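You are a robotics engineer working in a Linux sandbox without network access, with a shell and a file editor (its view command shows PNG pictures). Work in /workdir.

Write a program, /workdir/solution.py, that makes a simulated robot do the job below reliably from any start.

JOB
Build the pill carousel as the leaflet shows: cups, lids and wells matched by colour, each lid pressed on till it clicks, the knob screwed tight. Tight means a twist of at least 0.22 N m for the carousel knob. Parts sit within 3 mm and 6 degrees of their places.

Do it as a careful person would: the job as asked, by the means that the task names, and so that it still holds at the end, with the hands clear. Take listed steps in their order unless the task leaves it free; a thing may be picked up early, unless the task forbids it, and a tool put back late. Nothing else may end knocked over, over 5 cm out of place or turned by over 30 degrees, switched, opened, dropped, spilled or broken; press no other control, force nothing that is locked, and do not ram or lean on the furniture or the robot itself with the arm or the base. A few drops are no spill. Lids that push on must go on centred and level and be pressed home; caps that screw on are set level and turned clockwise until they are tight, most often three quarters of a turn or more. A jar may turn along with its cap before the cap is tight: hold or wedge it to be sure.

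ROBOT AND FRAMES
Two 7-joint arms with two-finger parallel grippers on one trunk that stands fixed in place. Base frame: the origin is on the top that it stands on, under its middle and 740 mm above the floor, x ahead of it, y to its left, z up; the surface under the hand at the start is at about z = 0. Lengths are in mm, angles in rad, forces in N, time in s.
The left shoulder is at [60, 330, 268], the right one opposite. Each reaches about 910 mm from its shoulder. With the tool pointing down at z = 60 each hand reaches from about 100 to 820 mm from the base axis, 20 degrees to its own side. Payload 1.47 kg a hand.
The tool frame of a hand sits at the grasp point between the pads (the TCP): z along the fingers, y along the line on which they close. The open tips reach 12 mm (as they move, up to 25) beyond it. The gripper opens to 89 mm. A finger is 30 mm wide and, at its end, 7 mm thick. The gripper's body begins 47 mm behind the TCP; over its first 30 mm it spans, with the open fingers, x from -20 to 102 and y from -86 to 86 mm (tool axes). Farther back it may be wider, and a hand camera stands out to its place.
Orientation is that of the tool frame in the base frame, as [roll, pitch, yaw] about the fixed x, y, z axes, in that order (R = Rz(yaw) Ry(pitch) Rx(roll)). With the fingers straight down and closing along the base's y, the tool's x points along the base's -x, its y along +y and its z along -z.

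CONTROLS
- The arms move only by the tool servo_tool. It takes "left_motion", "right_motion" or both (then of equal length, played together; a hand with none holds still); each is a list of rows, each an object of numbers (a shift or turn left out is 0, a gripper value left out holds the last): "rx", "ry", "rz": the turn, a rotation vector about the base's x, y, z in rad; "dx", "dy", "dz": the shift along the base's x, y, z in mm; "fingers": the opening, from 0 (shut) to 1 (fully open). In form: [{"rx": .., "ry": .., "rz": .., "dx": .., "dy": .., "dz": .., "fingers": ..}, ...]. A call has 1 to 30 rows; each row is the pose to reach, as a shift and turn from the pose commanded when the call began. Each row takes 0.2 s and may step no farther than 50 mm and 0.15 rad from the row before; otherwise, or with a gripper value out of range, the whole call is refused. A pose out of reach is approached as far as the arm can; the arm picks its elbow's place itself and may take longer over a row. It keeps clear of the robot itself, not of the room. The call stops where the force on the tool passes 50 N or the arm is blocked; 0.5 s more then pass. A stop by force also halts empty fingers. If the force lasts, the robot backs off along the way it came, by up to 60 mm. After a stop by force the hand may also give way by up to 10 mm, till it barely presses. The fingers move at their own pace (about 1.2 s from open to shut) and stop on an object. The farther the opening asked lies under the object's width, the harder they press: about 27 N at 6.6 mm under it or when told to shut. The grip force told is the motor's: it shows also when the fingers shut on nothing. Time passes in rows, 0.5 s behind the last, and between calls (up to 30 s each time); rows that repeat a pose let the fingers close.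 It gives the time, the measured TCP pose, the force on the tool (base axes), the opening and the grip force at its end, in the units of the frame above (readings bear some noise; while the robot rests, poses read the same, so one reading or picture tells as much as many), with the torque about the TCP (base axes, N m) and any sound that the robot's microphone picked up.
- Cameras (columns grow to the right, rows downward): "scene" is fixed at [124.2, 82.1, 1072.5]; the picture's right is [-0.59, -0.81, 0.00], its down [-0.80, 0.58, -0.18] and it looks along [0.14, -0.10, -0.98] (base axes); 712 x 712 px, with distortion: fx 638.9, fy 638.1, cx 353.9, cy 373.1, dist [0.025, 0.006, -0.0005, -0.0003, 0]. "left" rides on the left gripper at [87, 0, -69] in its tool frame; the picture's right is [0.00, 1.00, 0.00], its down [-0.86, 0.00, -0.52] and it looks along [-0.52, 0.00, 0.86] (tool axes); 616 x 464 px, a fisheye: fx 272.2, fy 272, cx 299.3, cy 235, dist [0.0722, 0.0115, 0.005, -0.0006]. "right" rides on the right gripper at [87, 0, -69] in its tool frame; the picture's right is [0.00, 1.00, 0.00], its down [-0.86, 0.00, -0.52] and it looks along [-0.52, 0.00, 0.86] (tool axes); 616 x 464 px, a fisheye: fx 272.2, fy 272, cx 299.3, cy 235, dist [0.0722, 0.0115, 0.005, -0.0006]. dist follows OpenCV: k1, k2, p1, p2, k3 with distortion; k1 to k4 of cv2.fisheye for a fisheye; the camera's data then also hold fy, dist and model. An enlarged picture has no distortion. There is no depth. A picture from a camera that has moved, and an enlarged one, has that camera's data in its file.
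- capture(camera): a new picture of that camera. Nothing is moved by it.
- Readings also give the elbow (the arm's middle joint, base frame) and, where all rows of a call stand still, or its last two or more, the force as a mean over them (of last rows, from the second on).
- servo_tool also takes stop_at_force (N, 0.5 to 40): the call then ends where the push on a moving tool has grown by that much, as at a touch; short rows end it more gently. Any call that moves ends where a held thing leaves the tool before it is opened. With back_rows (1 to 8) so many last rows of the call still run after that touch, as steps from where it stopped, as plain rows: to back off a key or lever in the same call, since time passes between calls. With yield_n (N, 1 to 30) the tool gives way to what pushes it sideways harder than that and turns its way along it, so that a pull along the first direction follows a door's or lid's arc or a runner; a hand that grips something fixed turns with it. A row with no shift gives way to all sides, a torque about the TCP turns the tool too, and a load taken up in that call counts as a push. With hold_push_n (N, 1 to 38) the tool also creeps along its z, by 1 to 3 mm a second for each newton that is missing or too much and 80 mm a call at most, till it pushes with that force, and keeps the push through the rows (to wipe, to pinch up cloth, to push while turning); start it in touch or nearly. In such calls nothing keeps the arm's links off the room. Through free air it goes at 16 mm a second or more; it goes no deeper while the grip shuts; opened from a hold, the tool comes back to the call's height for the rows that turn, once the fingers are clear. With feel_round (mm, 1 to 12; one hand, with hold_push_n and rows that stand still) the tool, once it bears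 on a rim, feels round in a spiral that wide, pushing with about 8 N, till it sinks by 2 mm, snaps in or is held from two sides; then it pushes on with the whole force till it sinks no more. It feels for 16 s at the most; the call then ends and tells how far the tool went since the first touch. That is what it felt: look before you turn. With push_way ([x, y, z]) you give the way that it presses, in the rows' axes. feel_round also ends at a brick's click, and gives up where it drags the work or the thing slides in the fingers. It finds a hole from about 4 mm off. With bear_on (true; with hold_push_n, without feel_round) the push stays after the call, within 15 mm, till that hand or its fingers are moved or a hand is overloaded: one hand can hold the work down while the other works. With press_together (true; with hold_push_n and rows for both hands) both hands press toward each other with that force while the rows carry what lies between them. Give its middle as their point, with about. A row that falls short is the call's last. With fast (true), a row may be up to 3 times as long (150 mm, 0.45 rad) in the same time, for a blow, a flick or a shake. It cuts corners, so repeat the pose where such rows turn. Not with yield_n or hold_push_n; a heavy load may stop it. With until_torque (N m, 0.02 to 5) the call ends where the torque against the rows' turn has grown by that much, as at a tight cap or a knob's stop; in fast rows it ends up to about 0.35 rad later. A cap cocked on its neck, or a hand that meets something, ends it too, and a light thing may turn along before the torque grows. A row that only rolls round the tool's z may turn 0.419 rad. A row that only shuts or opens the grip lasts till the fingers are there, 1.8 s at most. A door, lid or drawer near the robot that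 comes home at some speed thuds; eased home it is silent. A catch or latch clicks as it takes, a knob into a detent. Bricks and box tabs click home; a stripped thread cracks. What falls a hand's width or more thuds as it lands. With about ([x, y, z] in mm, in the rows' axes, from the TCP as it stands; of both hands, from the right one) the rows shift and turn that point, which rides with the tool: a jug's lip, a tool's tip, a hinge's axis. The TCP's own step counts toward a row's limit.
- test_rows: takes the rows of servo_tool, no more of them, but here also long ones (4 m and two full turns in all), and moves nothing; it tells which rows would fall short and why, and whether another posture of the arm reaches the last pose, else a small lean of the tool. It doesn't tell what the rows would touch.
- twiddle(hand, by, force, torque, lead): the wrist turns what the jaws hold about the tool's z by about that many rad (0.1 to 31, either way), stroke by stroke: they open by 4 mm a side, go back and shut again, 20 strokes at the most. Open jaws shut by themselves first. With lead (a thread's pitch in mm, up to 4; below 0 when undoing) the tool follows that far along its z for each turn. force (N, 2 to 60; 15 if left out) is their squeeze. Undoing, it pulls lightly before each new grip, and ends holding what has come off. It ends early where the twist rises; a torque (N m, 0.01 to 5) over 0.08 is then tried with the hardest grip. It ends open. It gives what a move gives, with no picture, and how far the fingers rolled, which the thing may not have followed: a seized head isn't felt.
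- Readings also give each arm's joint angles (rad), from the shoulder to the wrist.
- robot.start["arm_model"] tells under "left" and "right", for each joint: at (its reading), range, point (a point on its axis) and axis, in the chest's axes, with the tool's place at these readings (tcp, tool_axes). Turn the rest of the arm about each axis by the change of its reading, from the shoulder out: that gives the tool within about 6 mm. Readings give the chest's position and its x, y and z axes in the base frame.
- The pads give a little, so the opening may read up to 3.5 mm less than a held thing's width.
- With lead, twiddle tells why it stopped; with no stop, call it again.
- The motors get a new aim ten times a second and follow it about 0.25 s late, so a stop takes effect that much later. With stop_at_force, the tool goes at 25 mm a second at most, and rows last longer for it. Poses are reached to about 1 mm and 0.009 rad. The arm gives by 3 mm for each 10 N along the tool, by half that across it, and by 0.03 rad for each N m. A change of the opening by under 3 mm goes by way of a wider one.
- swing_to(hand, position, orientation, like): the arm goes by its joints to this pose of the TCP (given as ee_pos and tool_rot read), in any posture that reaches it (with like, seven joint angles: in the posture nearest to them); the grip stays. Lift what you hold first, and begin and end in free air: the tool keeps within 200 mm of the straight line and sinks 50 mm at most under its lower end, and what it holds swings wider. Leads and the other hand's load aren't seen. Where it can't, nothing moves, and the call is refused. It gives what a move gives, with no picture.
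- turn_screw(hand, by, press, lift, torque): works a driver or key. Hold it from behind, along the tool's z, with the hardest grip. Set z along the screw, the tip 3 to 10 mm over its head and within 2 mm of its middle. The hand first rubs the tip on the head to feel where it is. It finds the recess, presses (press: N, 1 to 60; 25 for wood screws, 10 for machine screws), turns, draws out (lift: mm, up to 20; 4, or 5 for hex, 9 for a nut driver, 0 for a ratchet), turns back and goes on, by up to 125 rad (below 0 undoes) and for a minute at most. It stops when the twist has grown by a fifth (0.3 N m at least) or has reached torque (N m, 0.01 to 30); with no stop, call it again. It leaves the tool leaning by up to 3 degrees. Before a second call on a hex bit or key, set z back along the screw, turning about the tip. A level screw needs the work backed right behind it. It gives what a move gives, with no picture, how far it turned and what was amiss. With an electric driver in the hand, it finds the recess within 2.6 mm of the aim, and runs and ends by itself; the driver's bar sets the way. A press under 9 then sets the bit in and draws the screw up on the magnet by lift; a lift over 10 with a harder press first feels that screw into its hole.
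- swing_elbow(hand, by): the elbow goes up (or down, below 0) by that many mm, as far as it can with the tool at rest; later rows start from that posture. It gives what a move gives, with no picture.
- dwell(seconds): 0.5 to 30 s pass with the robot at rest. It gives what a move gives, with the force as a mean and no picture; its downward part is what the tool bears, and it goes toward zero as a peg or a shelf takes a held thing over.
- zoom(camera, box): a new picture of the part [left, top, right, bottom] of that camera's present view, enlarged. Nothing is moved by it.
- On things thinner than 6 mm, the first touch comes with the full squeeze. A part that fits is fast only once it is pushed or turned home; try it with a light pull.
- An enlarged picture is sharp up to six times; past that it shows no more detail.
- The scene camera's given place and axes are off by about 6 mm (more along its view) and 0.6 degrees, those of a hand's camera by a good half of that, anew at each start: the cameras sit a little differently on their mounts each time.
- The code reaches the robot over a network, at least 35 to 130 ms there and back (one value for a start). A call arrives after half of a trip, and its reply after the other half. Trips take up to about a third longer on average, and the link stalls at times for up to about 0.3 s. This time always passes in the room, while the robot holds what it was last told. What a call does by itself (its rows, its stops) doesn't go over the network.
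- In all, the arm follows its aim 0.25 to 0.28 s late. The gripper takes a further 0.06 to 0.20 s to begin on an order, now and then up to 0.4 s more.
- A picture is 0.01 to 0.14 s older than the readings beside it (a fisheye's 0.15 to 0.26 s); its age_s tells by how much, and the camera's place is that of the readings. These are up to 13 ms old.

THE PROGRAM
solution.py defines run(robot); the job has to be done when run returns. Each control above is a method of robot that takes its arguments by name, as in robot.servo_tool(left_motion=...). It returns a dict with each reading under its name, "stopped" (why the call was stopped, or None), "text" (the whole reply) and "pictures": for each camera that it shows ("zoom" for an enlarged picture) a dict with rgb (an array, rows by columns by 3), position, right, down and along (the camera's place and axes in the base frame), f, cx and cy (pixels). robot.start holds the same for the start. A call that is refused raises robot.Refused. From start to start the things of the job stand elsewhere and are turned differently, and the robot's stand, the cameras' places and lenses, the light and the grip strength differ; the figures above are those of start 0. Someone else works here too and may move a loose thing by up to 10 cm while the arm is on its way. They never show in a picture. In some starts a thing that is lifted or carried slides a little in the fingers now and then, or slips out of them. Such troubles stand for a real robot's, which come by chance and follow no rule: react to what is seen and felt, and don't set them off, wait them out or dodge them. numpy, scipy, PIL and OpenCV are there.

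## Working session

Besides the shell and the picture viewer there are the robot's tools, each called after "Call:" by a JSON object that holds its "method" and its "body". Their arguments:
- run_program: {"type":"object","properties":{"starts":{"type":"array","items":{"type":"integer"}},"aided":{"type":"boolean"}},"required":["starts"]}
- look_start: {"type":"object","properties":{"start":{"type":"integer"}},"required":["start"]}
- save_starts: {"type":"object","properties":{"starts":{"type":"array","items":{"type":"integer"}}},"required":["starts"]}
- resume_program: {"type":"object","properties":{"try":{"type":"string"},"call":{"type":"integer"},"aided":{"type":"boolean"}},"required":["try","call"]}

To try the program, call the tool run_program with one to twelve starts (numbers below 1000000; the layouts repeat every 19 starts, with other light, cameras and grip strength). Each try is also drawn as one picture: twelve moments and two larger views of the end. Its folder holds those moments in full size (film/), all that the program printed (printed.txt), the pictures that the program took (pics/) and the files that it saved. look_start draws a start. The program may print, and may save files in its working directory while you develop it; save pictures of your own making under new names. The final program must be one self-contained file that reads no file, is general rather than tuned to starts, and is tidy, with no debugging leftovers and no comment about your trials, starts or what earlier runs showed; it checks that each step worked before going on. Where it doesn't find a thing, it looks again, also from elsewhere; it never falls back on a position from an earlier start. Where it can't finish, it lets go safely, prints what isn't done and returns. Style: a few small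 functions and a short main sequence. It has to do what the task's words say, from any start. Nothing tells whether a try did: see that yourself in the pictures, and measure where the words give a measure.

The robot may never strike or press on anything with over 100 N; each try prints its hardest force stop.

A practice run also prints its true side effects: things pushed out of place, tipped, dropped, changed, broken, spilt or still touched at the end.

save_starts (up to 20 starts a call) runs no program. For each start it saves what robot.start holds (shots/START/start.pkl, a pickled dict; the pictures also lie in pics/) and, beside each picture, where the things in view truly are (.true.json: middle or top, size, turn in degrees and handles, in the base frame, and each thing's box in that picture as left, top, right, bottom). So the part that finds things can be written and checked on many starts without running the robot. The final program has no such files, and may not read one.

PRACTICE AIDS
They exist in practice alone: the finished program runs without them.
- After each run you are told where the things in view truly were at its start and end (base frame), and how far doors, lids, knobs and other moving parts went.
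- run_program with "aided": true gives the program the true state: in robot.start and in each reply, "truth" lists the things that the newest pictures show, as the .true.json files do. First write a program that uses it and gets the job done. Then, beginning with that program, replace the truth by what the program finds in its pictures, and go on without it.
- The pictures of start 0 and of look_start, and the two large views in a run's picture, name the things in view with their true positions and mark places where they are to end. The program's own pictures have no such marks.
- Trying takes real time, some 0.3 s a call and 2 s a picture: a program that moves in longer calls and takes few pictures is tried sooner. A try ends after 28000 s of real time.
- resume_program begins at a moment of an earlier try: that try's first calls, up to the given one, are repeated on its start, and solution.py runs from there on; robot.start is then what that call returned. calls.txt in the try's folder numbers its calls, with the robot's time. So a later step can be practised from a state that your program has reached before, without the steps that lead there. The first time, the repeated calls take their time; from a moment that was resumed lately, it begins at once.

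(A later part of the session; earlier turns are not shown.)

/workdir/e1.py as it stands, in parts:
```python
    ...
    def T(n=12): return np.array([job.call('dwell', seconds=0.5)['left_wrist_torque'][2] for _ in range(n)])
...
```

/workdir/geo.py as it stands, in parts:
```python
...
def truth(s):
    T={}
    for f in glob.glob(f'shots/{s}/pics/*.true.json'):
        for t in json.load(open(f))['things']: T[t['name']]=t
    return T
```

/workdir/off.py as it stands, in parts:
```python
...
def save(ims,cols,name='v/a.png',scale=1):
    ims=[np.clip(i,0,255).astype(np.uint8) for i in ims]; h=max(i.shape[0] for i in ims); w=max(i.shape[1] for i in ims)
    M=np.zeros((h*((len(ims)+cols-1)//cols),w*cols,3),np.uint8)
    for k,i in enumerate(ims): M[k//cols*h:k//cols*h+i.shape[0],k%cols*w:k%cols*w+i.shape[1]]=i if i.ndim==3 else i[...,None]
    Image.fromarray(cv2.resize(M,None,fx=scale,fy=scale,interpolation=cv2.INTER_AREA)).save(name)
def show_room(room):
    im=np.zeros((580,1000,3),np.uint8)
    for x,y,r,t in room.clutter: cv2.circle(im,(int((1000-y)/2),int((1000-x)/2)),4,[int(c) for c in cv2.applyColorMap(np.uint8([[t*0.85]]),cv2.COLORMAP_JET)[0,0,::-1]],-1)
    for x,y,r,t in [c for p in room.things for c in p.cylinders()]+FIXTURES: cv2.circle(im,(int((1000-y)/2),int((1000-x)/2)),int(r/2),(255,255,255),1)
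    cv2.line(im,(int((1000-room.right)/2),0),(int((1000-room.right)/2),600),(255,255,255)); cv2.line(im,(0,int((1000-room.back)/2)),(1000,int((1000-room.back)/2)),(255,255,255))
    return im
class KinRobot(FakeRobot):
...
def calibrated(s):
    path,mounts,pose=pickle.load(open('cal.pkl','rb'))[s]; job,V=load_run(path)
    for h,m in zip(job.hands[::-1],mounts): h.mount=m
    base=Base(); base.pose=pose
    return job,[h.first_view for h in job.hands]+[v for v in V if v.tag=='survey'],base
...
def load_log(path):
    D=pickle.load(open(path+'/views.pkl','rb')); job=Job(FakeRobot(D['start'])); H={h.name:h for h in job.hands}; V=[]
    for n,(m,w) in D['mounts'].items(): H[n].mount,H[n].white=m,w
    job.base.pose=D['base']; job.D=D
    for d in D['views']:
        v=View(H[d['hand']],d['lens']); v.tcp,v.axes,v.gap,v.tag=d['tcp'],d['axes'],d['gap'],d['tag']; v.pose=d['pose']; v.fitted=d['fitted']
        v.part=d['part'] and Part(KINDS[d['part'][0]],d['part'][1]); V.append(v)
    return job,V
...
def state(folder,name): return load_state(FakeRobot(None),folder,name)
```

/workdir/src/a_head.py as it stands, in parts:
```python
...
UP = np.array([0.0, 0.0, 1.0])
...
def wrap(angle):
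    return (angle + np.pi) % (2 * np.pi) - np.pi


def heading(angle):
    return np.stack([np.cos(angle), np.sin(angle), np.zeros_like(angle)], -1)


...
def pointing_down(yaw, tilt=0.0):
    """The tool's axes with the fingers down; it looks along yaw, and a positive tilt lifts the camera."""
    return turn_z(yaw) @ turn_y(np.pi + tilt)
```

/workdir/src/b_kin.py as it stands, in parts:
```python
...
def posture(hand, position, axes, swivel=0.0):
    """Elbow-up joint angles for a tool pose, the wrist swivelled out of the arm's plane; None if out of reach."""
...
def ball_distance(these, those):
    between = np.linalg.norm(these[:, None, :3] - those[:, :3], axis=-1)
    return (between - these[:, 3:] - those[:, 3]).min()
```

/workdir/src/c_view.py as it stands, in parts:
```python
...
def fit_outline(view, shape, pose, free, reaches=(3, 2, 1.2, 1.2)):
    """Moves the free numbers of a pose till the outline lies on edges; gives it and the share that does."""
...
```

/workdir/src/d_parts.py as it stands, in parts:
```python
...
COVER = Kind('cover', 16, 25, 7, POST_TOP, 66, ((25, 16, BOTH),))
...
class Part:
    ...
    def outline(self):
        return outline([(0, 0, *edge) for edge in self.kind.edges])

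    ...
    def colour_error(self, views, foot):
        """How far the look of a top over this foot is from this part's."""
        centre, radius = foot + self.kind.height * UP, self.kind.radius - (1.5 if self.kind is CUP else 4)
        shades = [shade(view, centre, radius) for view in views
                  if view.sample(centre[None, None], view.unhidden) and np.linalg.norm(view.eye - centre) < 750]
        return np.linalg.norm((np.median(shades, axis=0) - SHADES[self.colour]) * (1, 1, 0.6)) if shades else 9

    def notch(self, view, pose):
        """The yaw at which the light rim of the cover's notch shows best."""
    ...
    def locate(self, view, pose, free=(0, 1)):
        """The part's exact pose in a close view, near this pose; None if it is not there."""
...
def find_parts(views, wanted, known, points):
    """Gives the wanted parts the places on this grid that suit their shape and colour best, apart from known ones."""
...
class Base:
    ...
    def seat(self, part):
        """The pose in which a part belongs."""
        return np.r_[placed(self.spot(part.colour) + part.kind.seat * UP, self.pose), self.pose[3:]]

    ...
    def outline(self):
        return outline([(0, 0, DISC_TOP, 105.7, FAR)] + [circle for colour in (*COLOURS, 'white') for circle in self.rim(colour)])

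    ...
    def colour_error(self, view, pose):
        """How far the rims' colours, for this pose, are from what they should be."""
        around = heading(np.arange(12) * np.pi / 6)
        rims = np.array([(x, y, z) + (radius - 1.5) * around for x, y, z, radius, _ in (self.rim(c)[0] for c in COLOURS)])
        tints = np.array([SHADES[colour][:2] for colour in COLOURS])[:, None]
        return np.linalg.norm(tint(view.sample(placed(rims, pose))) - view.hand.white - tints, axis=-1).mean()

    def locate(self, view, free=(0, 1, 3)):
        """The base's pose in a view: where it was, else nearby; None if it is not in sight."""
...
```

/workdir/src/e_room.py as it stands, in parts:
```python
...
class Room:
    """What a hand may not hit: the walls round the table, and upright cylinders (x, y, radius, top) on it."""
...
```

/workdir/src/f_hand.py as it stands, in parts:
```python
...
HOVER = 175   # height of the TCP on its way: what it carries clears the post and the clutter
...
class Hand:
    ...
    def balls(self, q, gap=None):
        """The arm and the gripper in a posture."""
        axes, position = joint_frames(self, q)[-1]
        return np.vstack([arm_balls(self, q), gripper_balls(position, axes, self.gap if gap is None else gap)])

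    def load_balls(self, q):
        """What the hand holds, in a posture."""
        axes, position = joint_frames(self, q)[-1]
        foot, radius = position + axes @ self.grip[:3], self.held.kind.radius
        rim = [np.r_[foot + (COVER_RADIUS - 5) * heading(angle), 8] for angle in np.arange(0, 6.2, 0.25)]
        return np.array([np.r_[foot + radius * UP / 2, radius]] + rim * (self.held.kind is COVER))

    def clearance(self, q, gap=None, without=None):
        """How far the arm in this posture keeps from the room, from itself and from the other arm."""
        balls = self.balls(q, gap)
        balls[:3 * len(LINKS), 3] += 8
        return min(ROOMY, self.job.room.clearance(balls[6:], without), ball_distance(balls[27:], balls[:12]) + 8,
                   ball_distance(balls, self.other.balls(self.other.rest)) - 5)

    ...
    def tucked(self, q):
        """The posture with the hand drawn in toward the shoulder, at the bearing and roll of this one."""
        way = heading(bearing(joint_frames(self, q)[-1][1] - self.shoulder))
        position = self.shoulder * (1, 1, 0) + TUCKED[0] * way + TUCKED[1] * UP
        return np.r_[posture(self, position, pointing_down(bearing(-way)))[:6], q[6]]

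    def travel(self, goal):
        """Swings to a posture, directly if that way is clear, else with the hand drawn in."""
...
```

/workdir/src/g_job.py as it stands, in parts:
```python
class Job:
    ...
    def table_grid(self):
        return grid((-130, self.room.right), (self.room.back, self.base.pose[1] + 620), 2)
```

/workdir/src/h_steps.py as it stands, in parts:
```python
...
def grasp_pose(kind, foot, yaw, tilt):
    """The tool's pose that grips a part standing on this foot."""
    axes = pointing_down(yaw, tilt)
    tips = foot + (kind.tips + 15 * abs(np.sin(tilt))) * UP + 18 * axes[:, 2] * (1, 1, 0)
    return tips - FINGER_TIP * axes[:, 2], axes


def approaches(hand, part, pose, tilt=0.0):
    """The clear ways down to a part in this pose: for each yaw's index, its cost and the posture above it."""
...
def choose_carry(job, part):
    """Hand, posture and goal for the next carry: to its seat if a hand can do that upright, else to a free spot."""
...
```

View /workdir/v/a.png

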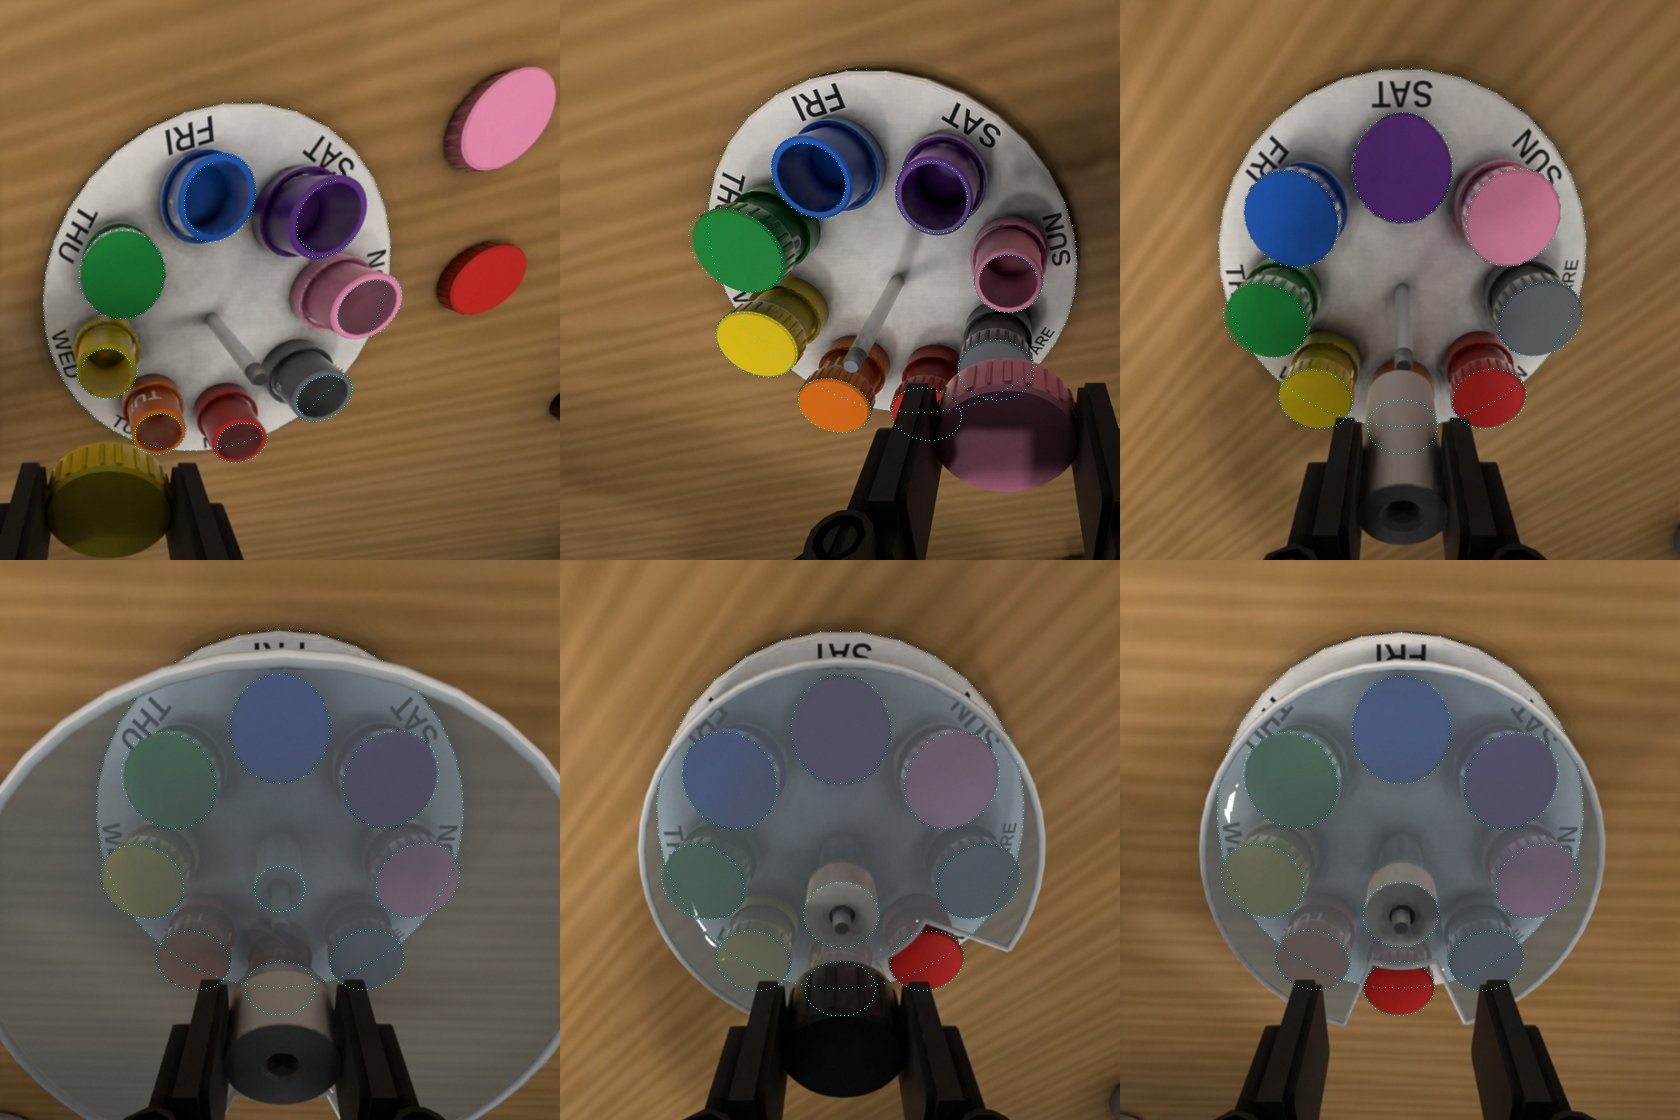

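```bash
cd /workdir; export OMP_NUM_THREADS=1; cat t_plan.py; cat > t6.py <<'E'
from off import *
import collections,time
job,views,base=calibrated(7); job.base=base; job.room=Room(views,[]); find_parts(views,job.loose,[base],job.table_grid()); job.room=Room(views,[base,*job.loose])
job.robot=KinRobot(job.robot.start)
for h in job.hands: h.rest=posture(h,h.shoulder*(1,1,0)+345*heading(-h.side*0.4)+335*UP,pointing_down(np.pi-h.side*0.4))
part=job.loose[15]; print(part,part.pose,job.room.right)
for p in job.loose[:15]: p.pose=None
hand=job.hands[0]; R=[]
for tilt in (0,-0.25,0.25,-0.45,0.45,-0.6,0.6,-0.75,0.75):
  for yaw in np.radians(np.arange(0,360,7.5)):
    for sw in np.arange(-1.6,1.61,0.2):
        position,axes=grasp_pose(part.kind,part.pose[:3],yaw,tilt)
        Q=[posture(hand,np.r_[position[:2],z],axes,sw) for z in (position[2],100,HOVER)]
        if Q[0] is None or Q[1] is None: continue
        r=[]
        for q in Q:
            if q is None: r+=[-99,-99]; continue
            b=hand.balls(q,54); b[:33,3]+=8; r+=[job.room.clearance(b[6:],part),ball_distance(b[27:],b[:12])+8]
        R.append((min(r[:4]),min(r),tilt,np.degrees(yaw),sw,np.round(r),Q[0]))
for key in (0,1):
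    R.sort(key=lambda r:-r[key])
    for r in R[:7]: print('%.1f %.1f %.2f %.0f %.1f'%r[:5],*r[5:])
    print()
save([show_room(job.room)],1)
E
python t6.py
```

```text
from off import *
import sys,time
ims=[]
for s in map(int,sys.argv[1:]):
    job,V,base=calibrated(s); job.base=base; T=geo.truth(s); job.robot=KinRobot(job.robot.start)
    for h in job.hands: h.choose_rest()
    t=time.time(); find_parts(V,job.loose,[base],job.table_grid()); job.room=Room(V,[base,*job.loose]); ims.append(show_room(job.room))
    print(s,round(time.time()-t,1),' '.join(f'{p.colour[:2]}{p.kind.name[0]}:' + (f'{p.merit:.2f}' if p.pose is not None else 'NONE') for p in job.loose))
    for p in list(job.loose):
        t=time.time()
        try:
            hand,q,spot=choose_carry(job,p); ax=joint_frames(hand,q)[-1][0]
            c=plan_carry(job,p,base.seat(p) if spot is None else spot,np.arcsin(ax[2,0]))[0]
            print(f'{p.colour[:2]}{p.kind.name[0]}',hand.name[0],round(c),'' if spot is None else (p.pose[:2],round(float(np.arcsin(ax[2,0])),2),spot[:2]),f'{time.time()-t:.1f}s',end=' | ')
        except Trouble as e: print(e,p.pose)
        p.pose=None; base.fitted.append(p)
    print()
save(ims,2,scale=0.9)
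the blue lid [ 134. -430.    0.    0.    0.    0.] -584.0
6.4 6.4 -0.75 218 1.2 [ 9.  6. 62.  6. 36.  7.] [-0.53 -0.28  0.52  3.09 -0.42  0.93 -0.36]
6.4 -29.8 0.75 38 1.4 [  9.   6.   7.   6. -30.   7.] [ 0.31 -0.25 -0.44  3.07 -0.69  1.05  2.98]
6.4 -29.8 -0.75 218 1.4 [  9.   6.   7.   6. -30.   7.] [ 0.31 -0.25 -0.44  3.07 -0.69  1.05 -0.16]
6.4 6.4 0.75 38 1.2 [ 9.  6. 62.  6. 36.  7.] [-0.53 -0.28  0.52  3.09 -0.42  0.93  2.78]
5.7 5.7 0.75 30 1.2 [ 6. 15. 60. 15. 34. 16.] [-0.37 -0.2   0.24  3.04 -0.48  0.98  2.88]
5.7 5.7 -0.75 210 1.2 [ 6. 15. 60. 15. 34. 16.] [-0.37 -0.2   0.24  3.04 -0.48  0.98 -0.26]
3.1 3.1 0.75 22 1.0 [ 3.  6. 59. 25. 83. 25.] [-0.99 -0.23  0.85  3.01 -0.28  0.95  2.78]

6.4 6.4 -0.75 218 1.2 [ 9.  6. 62.  6. 36.  7.] [-0.53 -0.28  0.52  3.09 -0.42  0.93 -0.36]
6.4 6.4 0.75 38 1.2 [ 9.  6. 62.  6. 36.  7.] [-0.53 -0.28  0.52  3.09 -0.42  0.93  2.78]
5.7 5.7 0.75 30 1.2 [ 6. 15. 60. 15. 34. 16.] [-0.37 -0.2   0.24  3.04 -0.48  0.98  2.88]
5.7 5.7 -0.75 210 1.2 [ 6. 15. 60. 15. 34. 16.] [-0.37 -0.2   0.24  3.04 -0.48  0.98 -0.26]
3.1 3.1 0.75 22 1.0 [ 3.  6. 59. 25. 83. 25.] [-0.99 -0.23  0.85  3.01 -0.28  0.95  2.78]
3.1 3.1 -0.75 202 1.2 [ 3. 25. 54. 25. 26. 25.] [ 0.05 -0.16 -0.29  2.99 -0.54  1.03 -0.17]
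3.1 3.1 -0.75 202 1.0 [ 3.  6. 59. 25. 83. 25.] [-0.99 -0.23  0.85  3.01 -0.28  0.95 -0.37]
```

```bash
cd /workdir; export OMP_NUM_THREADS=1; cat > t7.py <<'E'
from off import *
job=state('018_start4',4); job.robot=KinRobot(job.robot.start); job.robot.r=dict(job.reply,text='',stopped=None)
part=job.loose[0]; part.pose=np.r_[255,299,0,0,0,0.]
hand,q,spot=choose_carry(job,part); print(hand.name,q,spot,[ (h.name,min([w[0] for w in approaches(h,part,part.pose).values()],default=None)) for h in job.hands])
hand.travel(q); part.pose=None; hand.held,hand.grip=part,np.r_[0,0,45.4,0]; job.robot.r['right_finger_gap']=33.; job.reply=job.robot.r
ways=approaches(hand,part,job.base.seat(part)); goal=min(ways.values(), key=lambda way: way[0] + 0.5 * abs(way[1][6] - hand.joints[6]))[1]
start=hand.joints; out,back=hand.tucked(start),hand.tucked(goal); print(goal,out,back)
for a,b in ((start,goal),(start,out),(out,goal),(out,back),(back,goal),(start,back)):
    r=[]
    for q in np.linspace(a,b,12):
        balls=hand.balls(q); balls[:33,3]+=8
        r.append([job.room.clearance(balls[6:]),ball_distance(balls[27:],balls[:12])+8,ball_distance(balls,hand.other.balls(hand.other.rest))-5,job.room.clearance(hand.load_balls(q))])
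    print(np.min(r,0),np.argmin(r,0))
save([show_room(job.room)],1)
E
python t7.py
```

```text
right [ 0.68  1.05  1.2   1.11 -0.95  1.51  0.1 ] None [('right', np.float64(-9.550310087178714)), ('left', None)]
   > 224.2 swing_to 
   > 224.2 swing_to 
[ 0.87 -0.1  -0.    2.31 -0.    0.93 -0.95] [ 1.27 -0.45 -0.    2.17 -0.    1.43  0.1 ] [ 0.87 -0.45 -0.    2.17 -0.    1.43 -0.95]
[ 55.49 253.43 -13.    45.75] [10 11  2 10]
[ 14.92 267.73 -61.21 110.54] [ 9 11  3  0]
[ 43.38 253.43 126.63  56.62] [ 0 11  3 11]
[ 29.16 256.93 133.31 178.03] [11 11  0  0]
[ 29.16 253.43 187.37  56.62] [ 0 11 10 11]
[ 29.16 256.93  -6.96 110.54] [11 11  2  0]
```

```bash
cd /workdir; export OMP_NUM_THREADS=1; cat > t8.py <<'E'
from off import *
import collections
S=collections.defaultdict(list)
for s in (3,4,11,12):
    job,V=load_log(f'runs/018_start{s}'); parts=list(job.loose); W=[v for v in V if v.tag=='base']; T=geo.truth(s)
    for n,p in enumerate(parts[:18]):
        for tag,v in ('there',[v for v in W if v.fitted==n+1][0]),('absent',[v for v in W if v.fitted==n][-1]):
            job.base.fitted=parts[:v.fitted]; job.base.pose=v.pose; job.base.pose=job.base.locate(v); seat=job.base.seat(p)
            sh=outline([(0,0,*e) for e in p.kind.edges if e[0]>5])
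            pose,share=fit_outline(v,sh,seat,[0,1,2]); S[p.kind.name,tag].append(np.r_[share,p.colour_error([v],seat[:3]),abs(pose-seat)[:2].max(),(pose-seat)[2]])
            if p.kind is COVER and tag=='there': print(s,'notch seated',np.degrees(wrap(p.notch(v,seat)-seat[3])))
    for v in V:
        if v.tag in('take','held') and v.part.kind is COVER:
            pose=v.part.locate(v,v.pose,(0,1) if v.tag=='take' else (0,1,2))
            print(s,v.tag,round(v.tcp[2]),[round(float(np.degrees(wrap(v.part.notch(v,pose+np.r_[0,0,dz,0,0,0])-(np.radians(T['carousel cover']['yaw']+22.5) if v.tag=='take' else v.pose[3])))),1) for dz in (-2,0,2)])
for k,r in S.items(): print(k,np.min(r,0),np.median(r,0),np.max(r,0))
E
python t8.py; python -c "
import geo;print(geo.truth(3)['carousel cover'], geo.truth(3)['red cup lid'],geo.truth(3)['spacer sleeve'])"
```

```text
3 notch seated 0.580153150816238
3 take 175 [0.0, -0.5, -1.0]
3 take 85 [0.0, -0.5, -1.0]
{'name': 'carousel cover', 'centre': [643.0, 156.0, 13.0], 'size': [184.0, 184.0, 25.0], 'yaw': 44.0, 'tilt': 0, 'foot_top_z': [0.0, 25.0], 'box': [274, 250, 373, 323]} {'name': 'red cup lid', 'centre': [312.0, -210.0, 7.0], 'size': [41.0, 41.0, 13.0], 'yaw': -86.0, 'tilt': 0, 'foot_top_z': [0.0, 13.0], 'box': [76, 103, 107, 136]} {'name': 'spacer sleeve', 'centre': [99.0, 45.0, 26.0], 'size': [24.0, 24.0, 52.0], 'yaw': 3.0, 'tilt': 0, 'foot_top_z': [0.0, 52.0], 'box': [222, -92, 262, -49]}Traceback (most recent call last):
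  File "/workdir/t8.py", line 15, in <module>
    print(s,v.tag,round(v.tcp[2]),[round(float(np.degrees(wrap(v.part.notch(v,pose+np.r_[0,0,dz,0,0,0])-(np.radians(T['carousel cover']['yaw']+22.5) if v.tag=='take' else v.pose[3])))),1) for dz in (-2,0,2)])
                                                                              ~~~~^~~~~~~~~~~~~~~~~~~~
TypeError: unsupported operand type(s) for +: 'NoneType' and 'int'
```

```bash
cd /workdir; ls; wc -l src/*.py; cat build.sh; cat src/a_head.py src/b_kin.py src/c_view.py
```

```text
armfit.py
build.sh
cal.pkl
e1.py
e2.py
ed.py
exp.py
exp_acc.py
fit0.py
geo.py
kin.py
lib.py
mkexp.sh
mont.py
off.py
old
pics
proj.py
runs
shots
solution.py
src
start0
t1.py
t2.py
t3.py
t4.py
t5.py
t6.py
t7.py
t8.py
t_cal.py
t_det.py
t_det2.py
t_grip.py
t_plan.py
t_room.py
t_wood.py
v
   47 src/a_head.py
   76 src/b_kin.py
  142 src/c_view.py
  171 src/d_parts.py
   59 src/e_room.py
  136 src/f_hand.py
   30 src/g_job.py
  318 src/h_steps.py
   30 src/i_knob.py
   47 src/z_exp.py
 1056 total
cat /workdir/src/[a-z]_*.py > /workdir/solution.py
"""Builds the pill carousel with two arms and their hand cameras. Lengths in mm, angles in rad."""
from dataclasses import dataclass, replace
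from functools import cached_property
from itertools import product

import cv2
import numpy as np
from scipy.ndimage import map_coordinates, maximum_filter
from scipy.optimize import least_squares
from scipy.spatial.transform import Rotation
import pickle, time  #DBG
np.set_printoptions(precision=2, suppress=True, linewidth=200)  #DBG

UP = np.array([0.0, 0.0, 1.0])


class Trouble(Exception):
    """A step did not work."""


def turn_z(angle):
    c, s = np.cos(angle), np.sin(angle)
    return np.array([[c, -s, 0], [s, c, 0], [0, 0, 1]])


def turn_y(angle):
    c, s = np.cos(angle), np.sin(angle)
    return np.array([[c, 0, s], [0, 1, 0], [-s, 0, c]])


def wrap(angle):
    return (angle + np.pi) % (2 * np.pi) - np.pi


def heading(angle):
    return np.stack([np.cos(angle), np.sin(angle), np.zeros_like(angle)], -1)


def bearing(vector):
    return np.arctan2(vector[1], vector[0])


def pointing_down(yaw, tilt=0.0):
    """The tool's axes with the fingers down; it looks along yaw, and a positive tilt lifts the camera."""
    return turn_z(yaw) @ turn_y(np.pi + tilt)


# ---------------------------------------------------------------- the shape of an arm

UPPER_ARM, FOREARM, WRIST = np.array([[52.5, 0, 293], [-77.5, 0, 342.5], [-76, 0, 246.8]])
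TUCKED = (345, 335)   # reach and height of a hand that is drawn in
FINGER_TIP = 24.2     # how far the nearly shut tips reach beyond the TCP
LINKS = [             # the right arm as capsules: joint frame, two ends, radius
    (0, (0, 0, -200), (0, 0, -60), 55), (0, (0, -15, 0), (0, 90, 0), 52),
    (1, (0, 85, 50), (0, 70, 100), 52), (1, (0, 30, 130), (0, 0, 200), 50),
    (2, (-30, 10, -50), (0, 25, 0), 52), (3, (0, -30, 0), (0, -85, 0), 52),
    (3, (-40, -80, 20), (-77, -60, 70), 52), (3, (-77, -25, 110), (-77, 0, 190), 48),
    (4, (0, -30, -110), (0, -68, 0), 42), (5, (0, -20, 0), (0, 25, 0), 46),
    (5, (-76, 0, -20), (-76, 0, 95), 46)]


def joint_frames(hand, q):
    """Axes and origin of each joint's frame; the last is the tool's."""
    side = hand.side
    r1 = turn_z(side * q[0])
    r2 = r1 @ turn_y(q[1])
    r3 = r2 @ turn_z(side * q[2])
    r4 = r3 @ turn_y(q[3])
    r5 = r4 @ turn_z(side * q[4])
    r6 = r5 @ turn_y(q[5])
    elbow = hand.shoulder + r3 @ UPPER_ARM
    wrist = elbow + r4 @ FOREARM
    return [(r1, hand.shoulder), (r2, hand.shoulder), (r3, elbow), (r4, elbow), (r5, wrist), (r6, wrist),
            (r6 @ turn_z(side * q[6] + np.pi), wrist + r6 @ WRIST)]


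def posture(hand, position, axes, swivel=0.0):
    """Elbow-up joint angles for a tool pose, the wrist swivelled out of the arm's plane; None if out of reach."""
    side, azimuth = hand.side, bearing(position - hand.shoulder)
    roll = wrap(swivel - bearing(axes.T @ heading(azimuth)))
    r6 = axes @ turn_z(np.pi - roll)
    to_wrist = position - r6 @ WRIST - hand.shoulder
    upper, fore = np.linalg.norm(UPPER_ARM), np.linalg.norm(FOREARM)
    bend = (to_wrist @ to_wrist - upper ** 2 - fore ** 2) / (2 * upper * fore)
    if abs(bend) > 1:
        return None
    q4 = np.arccos(bend) + np.arctan2(*UPPER_ARM[::2]) - np.arctan2(*FOREARM[::2])
    v, w = turn_y(-q4) @ UPPER_ARM + FOREARM, r6.T @ to_wrist
    if abs(w[1]) > abs(v[0]):
        return None
    q5 = np.arcsin(-w[1] / v[0])
    q6 = wrap(np.arctan2(v[0] * np.cos(q5), v[2]) - np.arctan2(w[0], w[2]))
    m = r6 @ turn_y(-q6) @ turn_z(-q5) @ turn_y(-q4)
    k = 1 if m[:, 2] @ heading(azimuth) > 0 else -1
    q = np.array([side * bearing(k * m[:, 2]), k * np.arccos(m[2, 2]), side * np.arctan2(k * m[2, 1], -k * m[2, 0]),
                  q4, side * q5, q6, side * roll])
    return q if (q > hand.limits[:, 0] + 0.06).all() and (q < hand.limits[:, 1] - 0.06).all() else None


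def arm_balls(hand, q):
    """The arm as rows of x, y, z, radius, from the shoulder out."""
    frames = joint_frames(hand, q)
    return np.vstack([np.c_[np.linspace(a, b, 3) * (1, hand.side, 1) @ frames[k][0].T + frames[k][1], [radius] * 3]
                      for k, a, b, radius in LINKS])


def gripper_balls(position, axes, gap):
    """The gripper with its camera as rows of x, y, z, radius."""
    half = gap / 2
    tip = np.sqrt(55 ** 2 - (half - 9) ** 2) - 30
    finger = [(x, half + out, tip - back, radius) for x in (-9.5, 0, 9.5)
              for out, back, radius in ((3.5, 5.5, 5.5), (6, 17, 7.5), (8, 30, 9))]
    finger += [(0, half + 13, tip - 48, 15), (0, half / 2 + 46, -62 + (45 - half) / 3, 15), (0, 30, -80, 35)]
    balls = np.array(finger + [(x, -y, z, radius) for x, y, z, radius in finger]
                     + [(0, 0, -125, 46), (-42, 0, -98, 26), (87, 0, -71, 25), (58, 0, -100, 20)])
    return np.c_[balls[:, :3] @ axes.T + position, balls[:, 3]]


def ball_distance(these, those):
    between = np.linalg.norm(these[:, None, :3] - those[:, :3], axis=-1)
    return (between - these[:, 3:] - those[:, 3]).min()


# ---------------------------------------------------------------- pictures

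def tint(rgb):
    """Colour without brightness: the log ratios red/green and green/blue."""
    return -np.diff(np.log(rgb + 4), axis=-1)


def grid(low, high, step):
    """Points on the table between two corners, x along the rows."""
    x, y = np.mgrid[low[0]:high[0]:step, low[1]:high[1]:step]
    return np.stack([x, y, 0 * x], -1).astype(float)


def to_pixels(lens, rays):
    """Where rays, given in the camera's axes, fall in its picture."""
    radial = np.hypot(rays[..., 0], rays[..., 1]) + 1e-9
    if lens.get('model') == 'fisheye':
        angle = np.minimum(np.arctan2(radial, rays[..., 2]), 1.5)
        scale = angle * np.polyval([*lens['dist'][::-1], 1], angle ** 2) / radial
    else:
        scale = 1 / np.maximum(rays[..., 2], 1)
    return rays[..., :2] * scale[..., None] * (lens['f'], lens.get('fy', lens['f'])) + (lens['cx'], lens['cy'])


class View:
    """A hand camera's picture, placed by the tool's pose and the camera's mount."""

    def __init__(self, hand, picture):
        self.hand, self.lens = hand, picture
        self.tcp, self.axes, self.gap = hand.position, hand.axes, hand.gap
        self.rgb = cv2.GaussianBlur(picture['rgb'].astype(np.float32), (0, 0), 0.8)

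    @property
    def eye(self):
        return self.tcp + self.axes @ self.hand.mount[:3]

    def pixels(self, points):
        camera = self.axes @ Rotation.from_rotvec(self.hand.mount[3:]).as_matrix()
        return to_pixels(self.lens, (points - self.eye) @ camera)

    def sample(self, points, image=None):
        """The picture (or an image of its size) at a 2D array of points in the room; 0 outside of it."""
        return cv2.remap(self.rgb if image is None else image, self.pixels(points).astype(np.float32), None,
                         cv2.INTER_LINEAR)

    @cached_property
    def unhidden(self):
        """1 where the picture shows the room, 0 on the gripper and outside of the lens's circle."""
        mask = (self.rgb.max(-1) > 8).astype(np.uint8)
        for *centre, radius in gripper_balls(self.tcp, self.axes, self.gap)[:-2]:
            if (centre - self.tcp) @ self.axes[:, 2] > -90:
                size = self.lens['f'] * (radius + 3) / np.linalg.norm(centre - self.eye)
                cv2.circle(mask, self.pixels(np.array(centre)).astype(int).tolist(), int(size), 0, -1)
        return cv2.erode(mask, np.ones((5, 5)), borderValue=0)

    def table(self):
        """1 where the picture shows bare table."""
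        bare = (np.abs(tint(self.rgb) - self.hand.table_tint) < (0.09, 0.22)).all(-1)
        return cv2.morphologyEx(bare * self.unhidden, cv2.MORPH_OPEN, np.ones((3, 3)))


def ring_evidence(views, points, radius, height):
    """For each point of a grid, how well the views show the edge of a level circle over it (up to 1)."""
    step = points[1, 0, 0] - points[0, 0, 0]
    offsets = np.arange(-(radius // step) - 2, radius // step + 3) * step
    spoke = offsets[:, None] + 1j * offsets
    ring = np.exp(-((abs(spoke) - radius) / step) ** 2)
    kernel = ring / ring.sum() * np.exp(2j * np.angle(spoke))
    total, weights = 0, 0.5
    for view in views:
        colour = view.sample(points + height * UP)
        layers = np.dstack([2 * tint(colour), np.log(colour.mean(-1) + 4)])
        slope = np.gradient(layers, axis=0) + 1j * np.gradient(layers, axis=1)
        edge = (slope ** 2).sum(-1) / ((abs(slope) ** 2).sum(-1) + 0.07 ** 2)
        score = cv2.filter2D(edge.real, -1, kernel.real) + cv2.filter2D(edge.imag, -1, kernel.imag)
        seen = cv2.filter2D(view.sample(points + height * UP, view.unhidden) * 1.0, -1, abs(kernel))
        weight = (seen > 0.6) * (400 / np.linalg.norm(points - view.eye, axis=-1).clip(350)) ** 3
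        total, weights = total + weight * score, weights + weight
    return total / weights


def peaks(evidence, points, least):
    """The evidence's peaks and their points, best first."""
    top = (evidence == maximum_filter(evidence, 9)) & (evidence > least)
    return sorted(zip(evidence[top], points[top]), key=lambda peak: -peak[0])


FAR, NEAR, BOTH = 1, -1, 0   # the side of a circle, seen from the camera, that makes a clean edge


def outline(circles):
    """Points round circles (x, y, z, radius, side), each with its outward direction and the circle's side."""
    rows = [(np.array([x, y, z]) + radius * outward, outward, side) for x, y, z, radius, side in circles
            for outward in heading(np.linspace(0, 2 * np.pi, 48 if radius < 50 else 144, endpoint=False))]
    return tuple(np.array(column) for column in zip(*rows))


def placed(points, pose):
    """Points of a thing in the room, for its pose: x, y, z, yaw, and its lean about the room's x and y."""
    return points @ (Rotation.from_rotvec([*pose[4:], 0]).as_matrix() @ turn_z(pose[3])).T + pose[:3]


def find_edges(view, shape, pose, reach):
    """Looks across a thing's outline for the strongest edge; gives the points, their edge pixels and normals."""
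    points, outward, side = shape
    here = placed(points, pose)
    facing = ((placed(points + outward, pose) - here) * (here - view.eye)).sum(1)
    pixel = view.pixels(here)
    along = view.pixels(placed(points + 0.1 * np.cross(UP, outward), pose)) - pixel
    normal = along[:, ::-1] * (1, -1) / np.linalg.norm(along, axis=1, keepdims=True)
    scale = np.linalg.norm(view.pixels(here + view.axes[:, 1]) - pixel, axis=1)[:, None]   # pixels per mm
    offsets = np.linspace(-reach, reach, 41)
    line = pixel[:, None] + (offsets * scale)[..., None] * normal[:, None]
    colours = np.dstack([map_coordinates(layer, line.T[::-1], order=1, cval=np.nan).T for layer in view.rgb.T.swapaxes(1, 2)])
    slope = np.linalg.norm(np.gradient(colours, offsets, axis=1), axis=-1)
    wanted = (facing * side >= 0) & np.isfinite(slope).all(1) & (view.sample(here[None], view.unhidden)[0] > 0)
    best = np.nan_to_num(slope).argmax(1)
    found = wanted & (best > 0) & (best < 40) & (slope.max(1) > 5)
    return points[found], line[found, best[found]], (normal / scale)[found], wanted.sum()


def misfit(view, edges, pose):
    """How far, in mm, the edges that were found lie from the outline."""
    points, pixels, normals, _ = edges
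    return ((view.pixels(placed(points, pose)) - pixels) * normals).sum(1)


def fit_outline(view, shape, pose, free, reaches=(3, 2, 1.2, 1.2)):
    """Moves the free numbers of a pose till the outline lies on edges; gives it and the share that does."""
    pose = np.array(pose, float)

    def errors(values):
        pose[free] = values
        return np.r_[misfit(view, edges, pose), 0.02 * (values - first) / size]

    first, size = pose[free], np.repeat([1, 0.02], 3)[free]
    for reach in reaches:
        edges = find_edges(view, shape, pose, reach)
        pose[free] = least_squares(errors, pose[free], loss='cauchy', f_scale=reach / 5, x_scale=size).x
    return pose, (abs(misfit(view, edges, pose)) < 0.4).sum() / max(edges[-1], 20)
```

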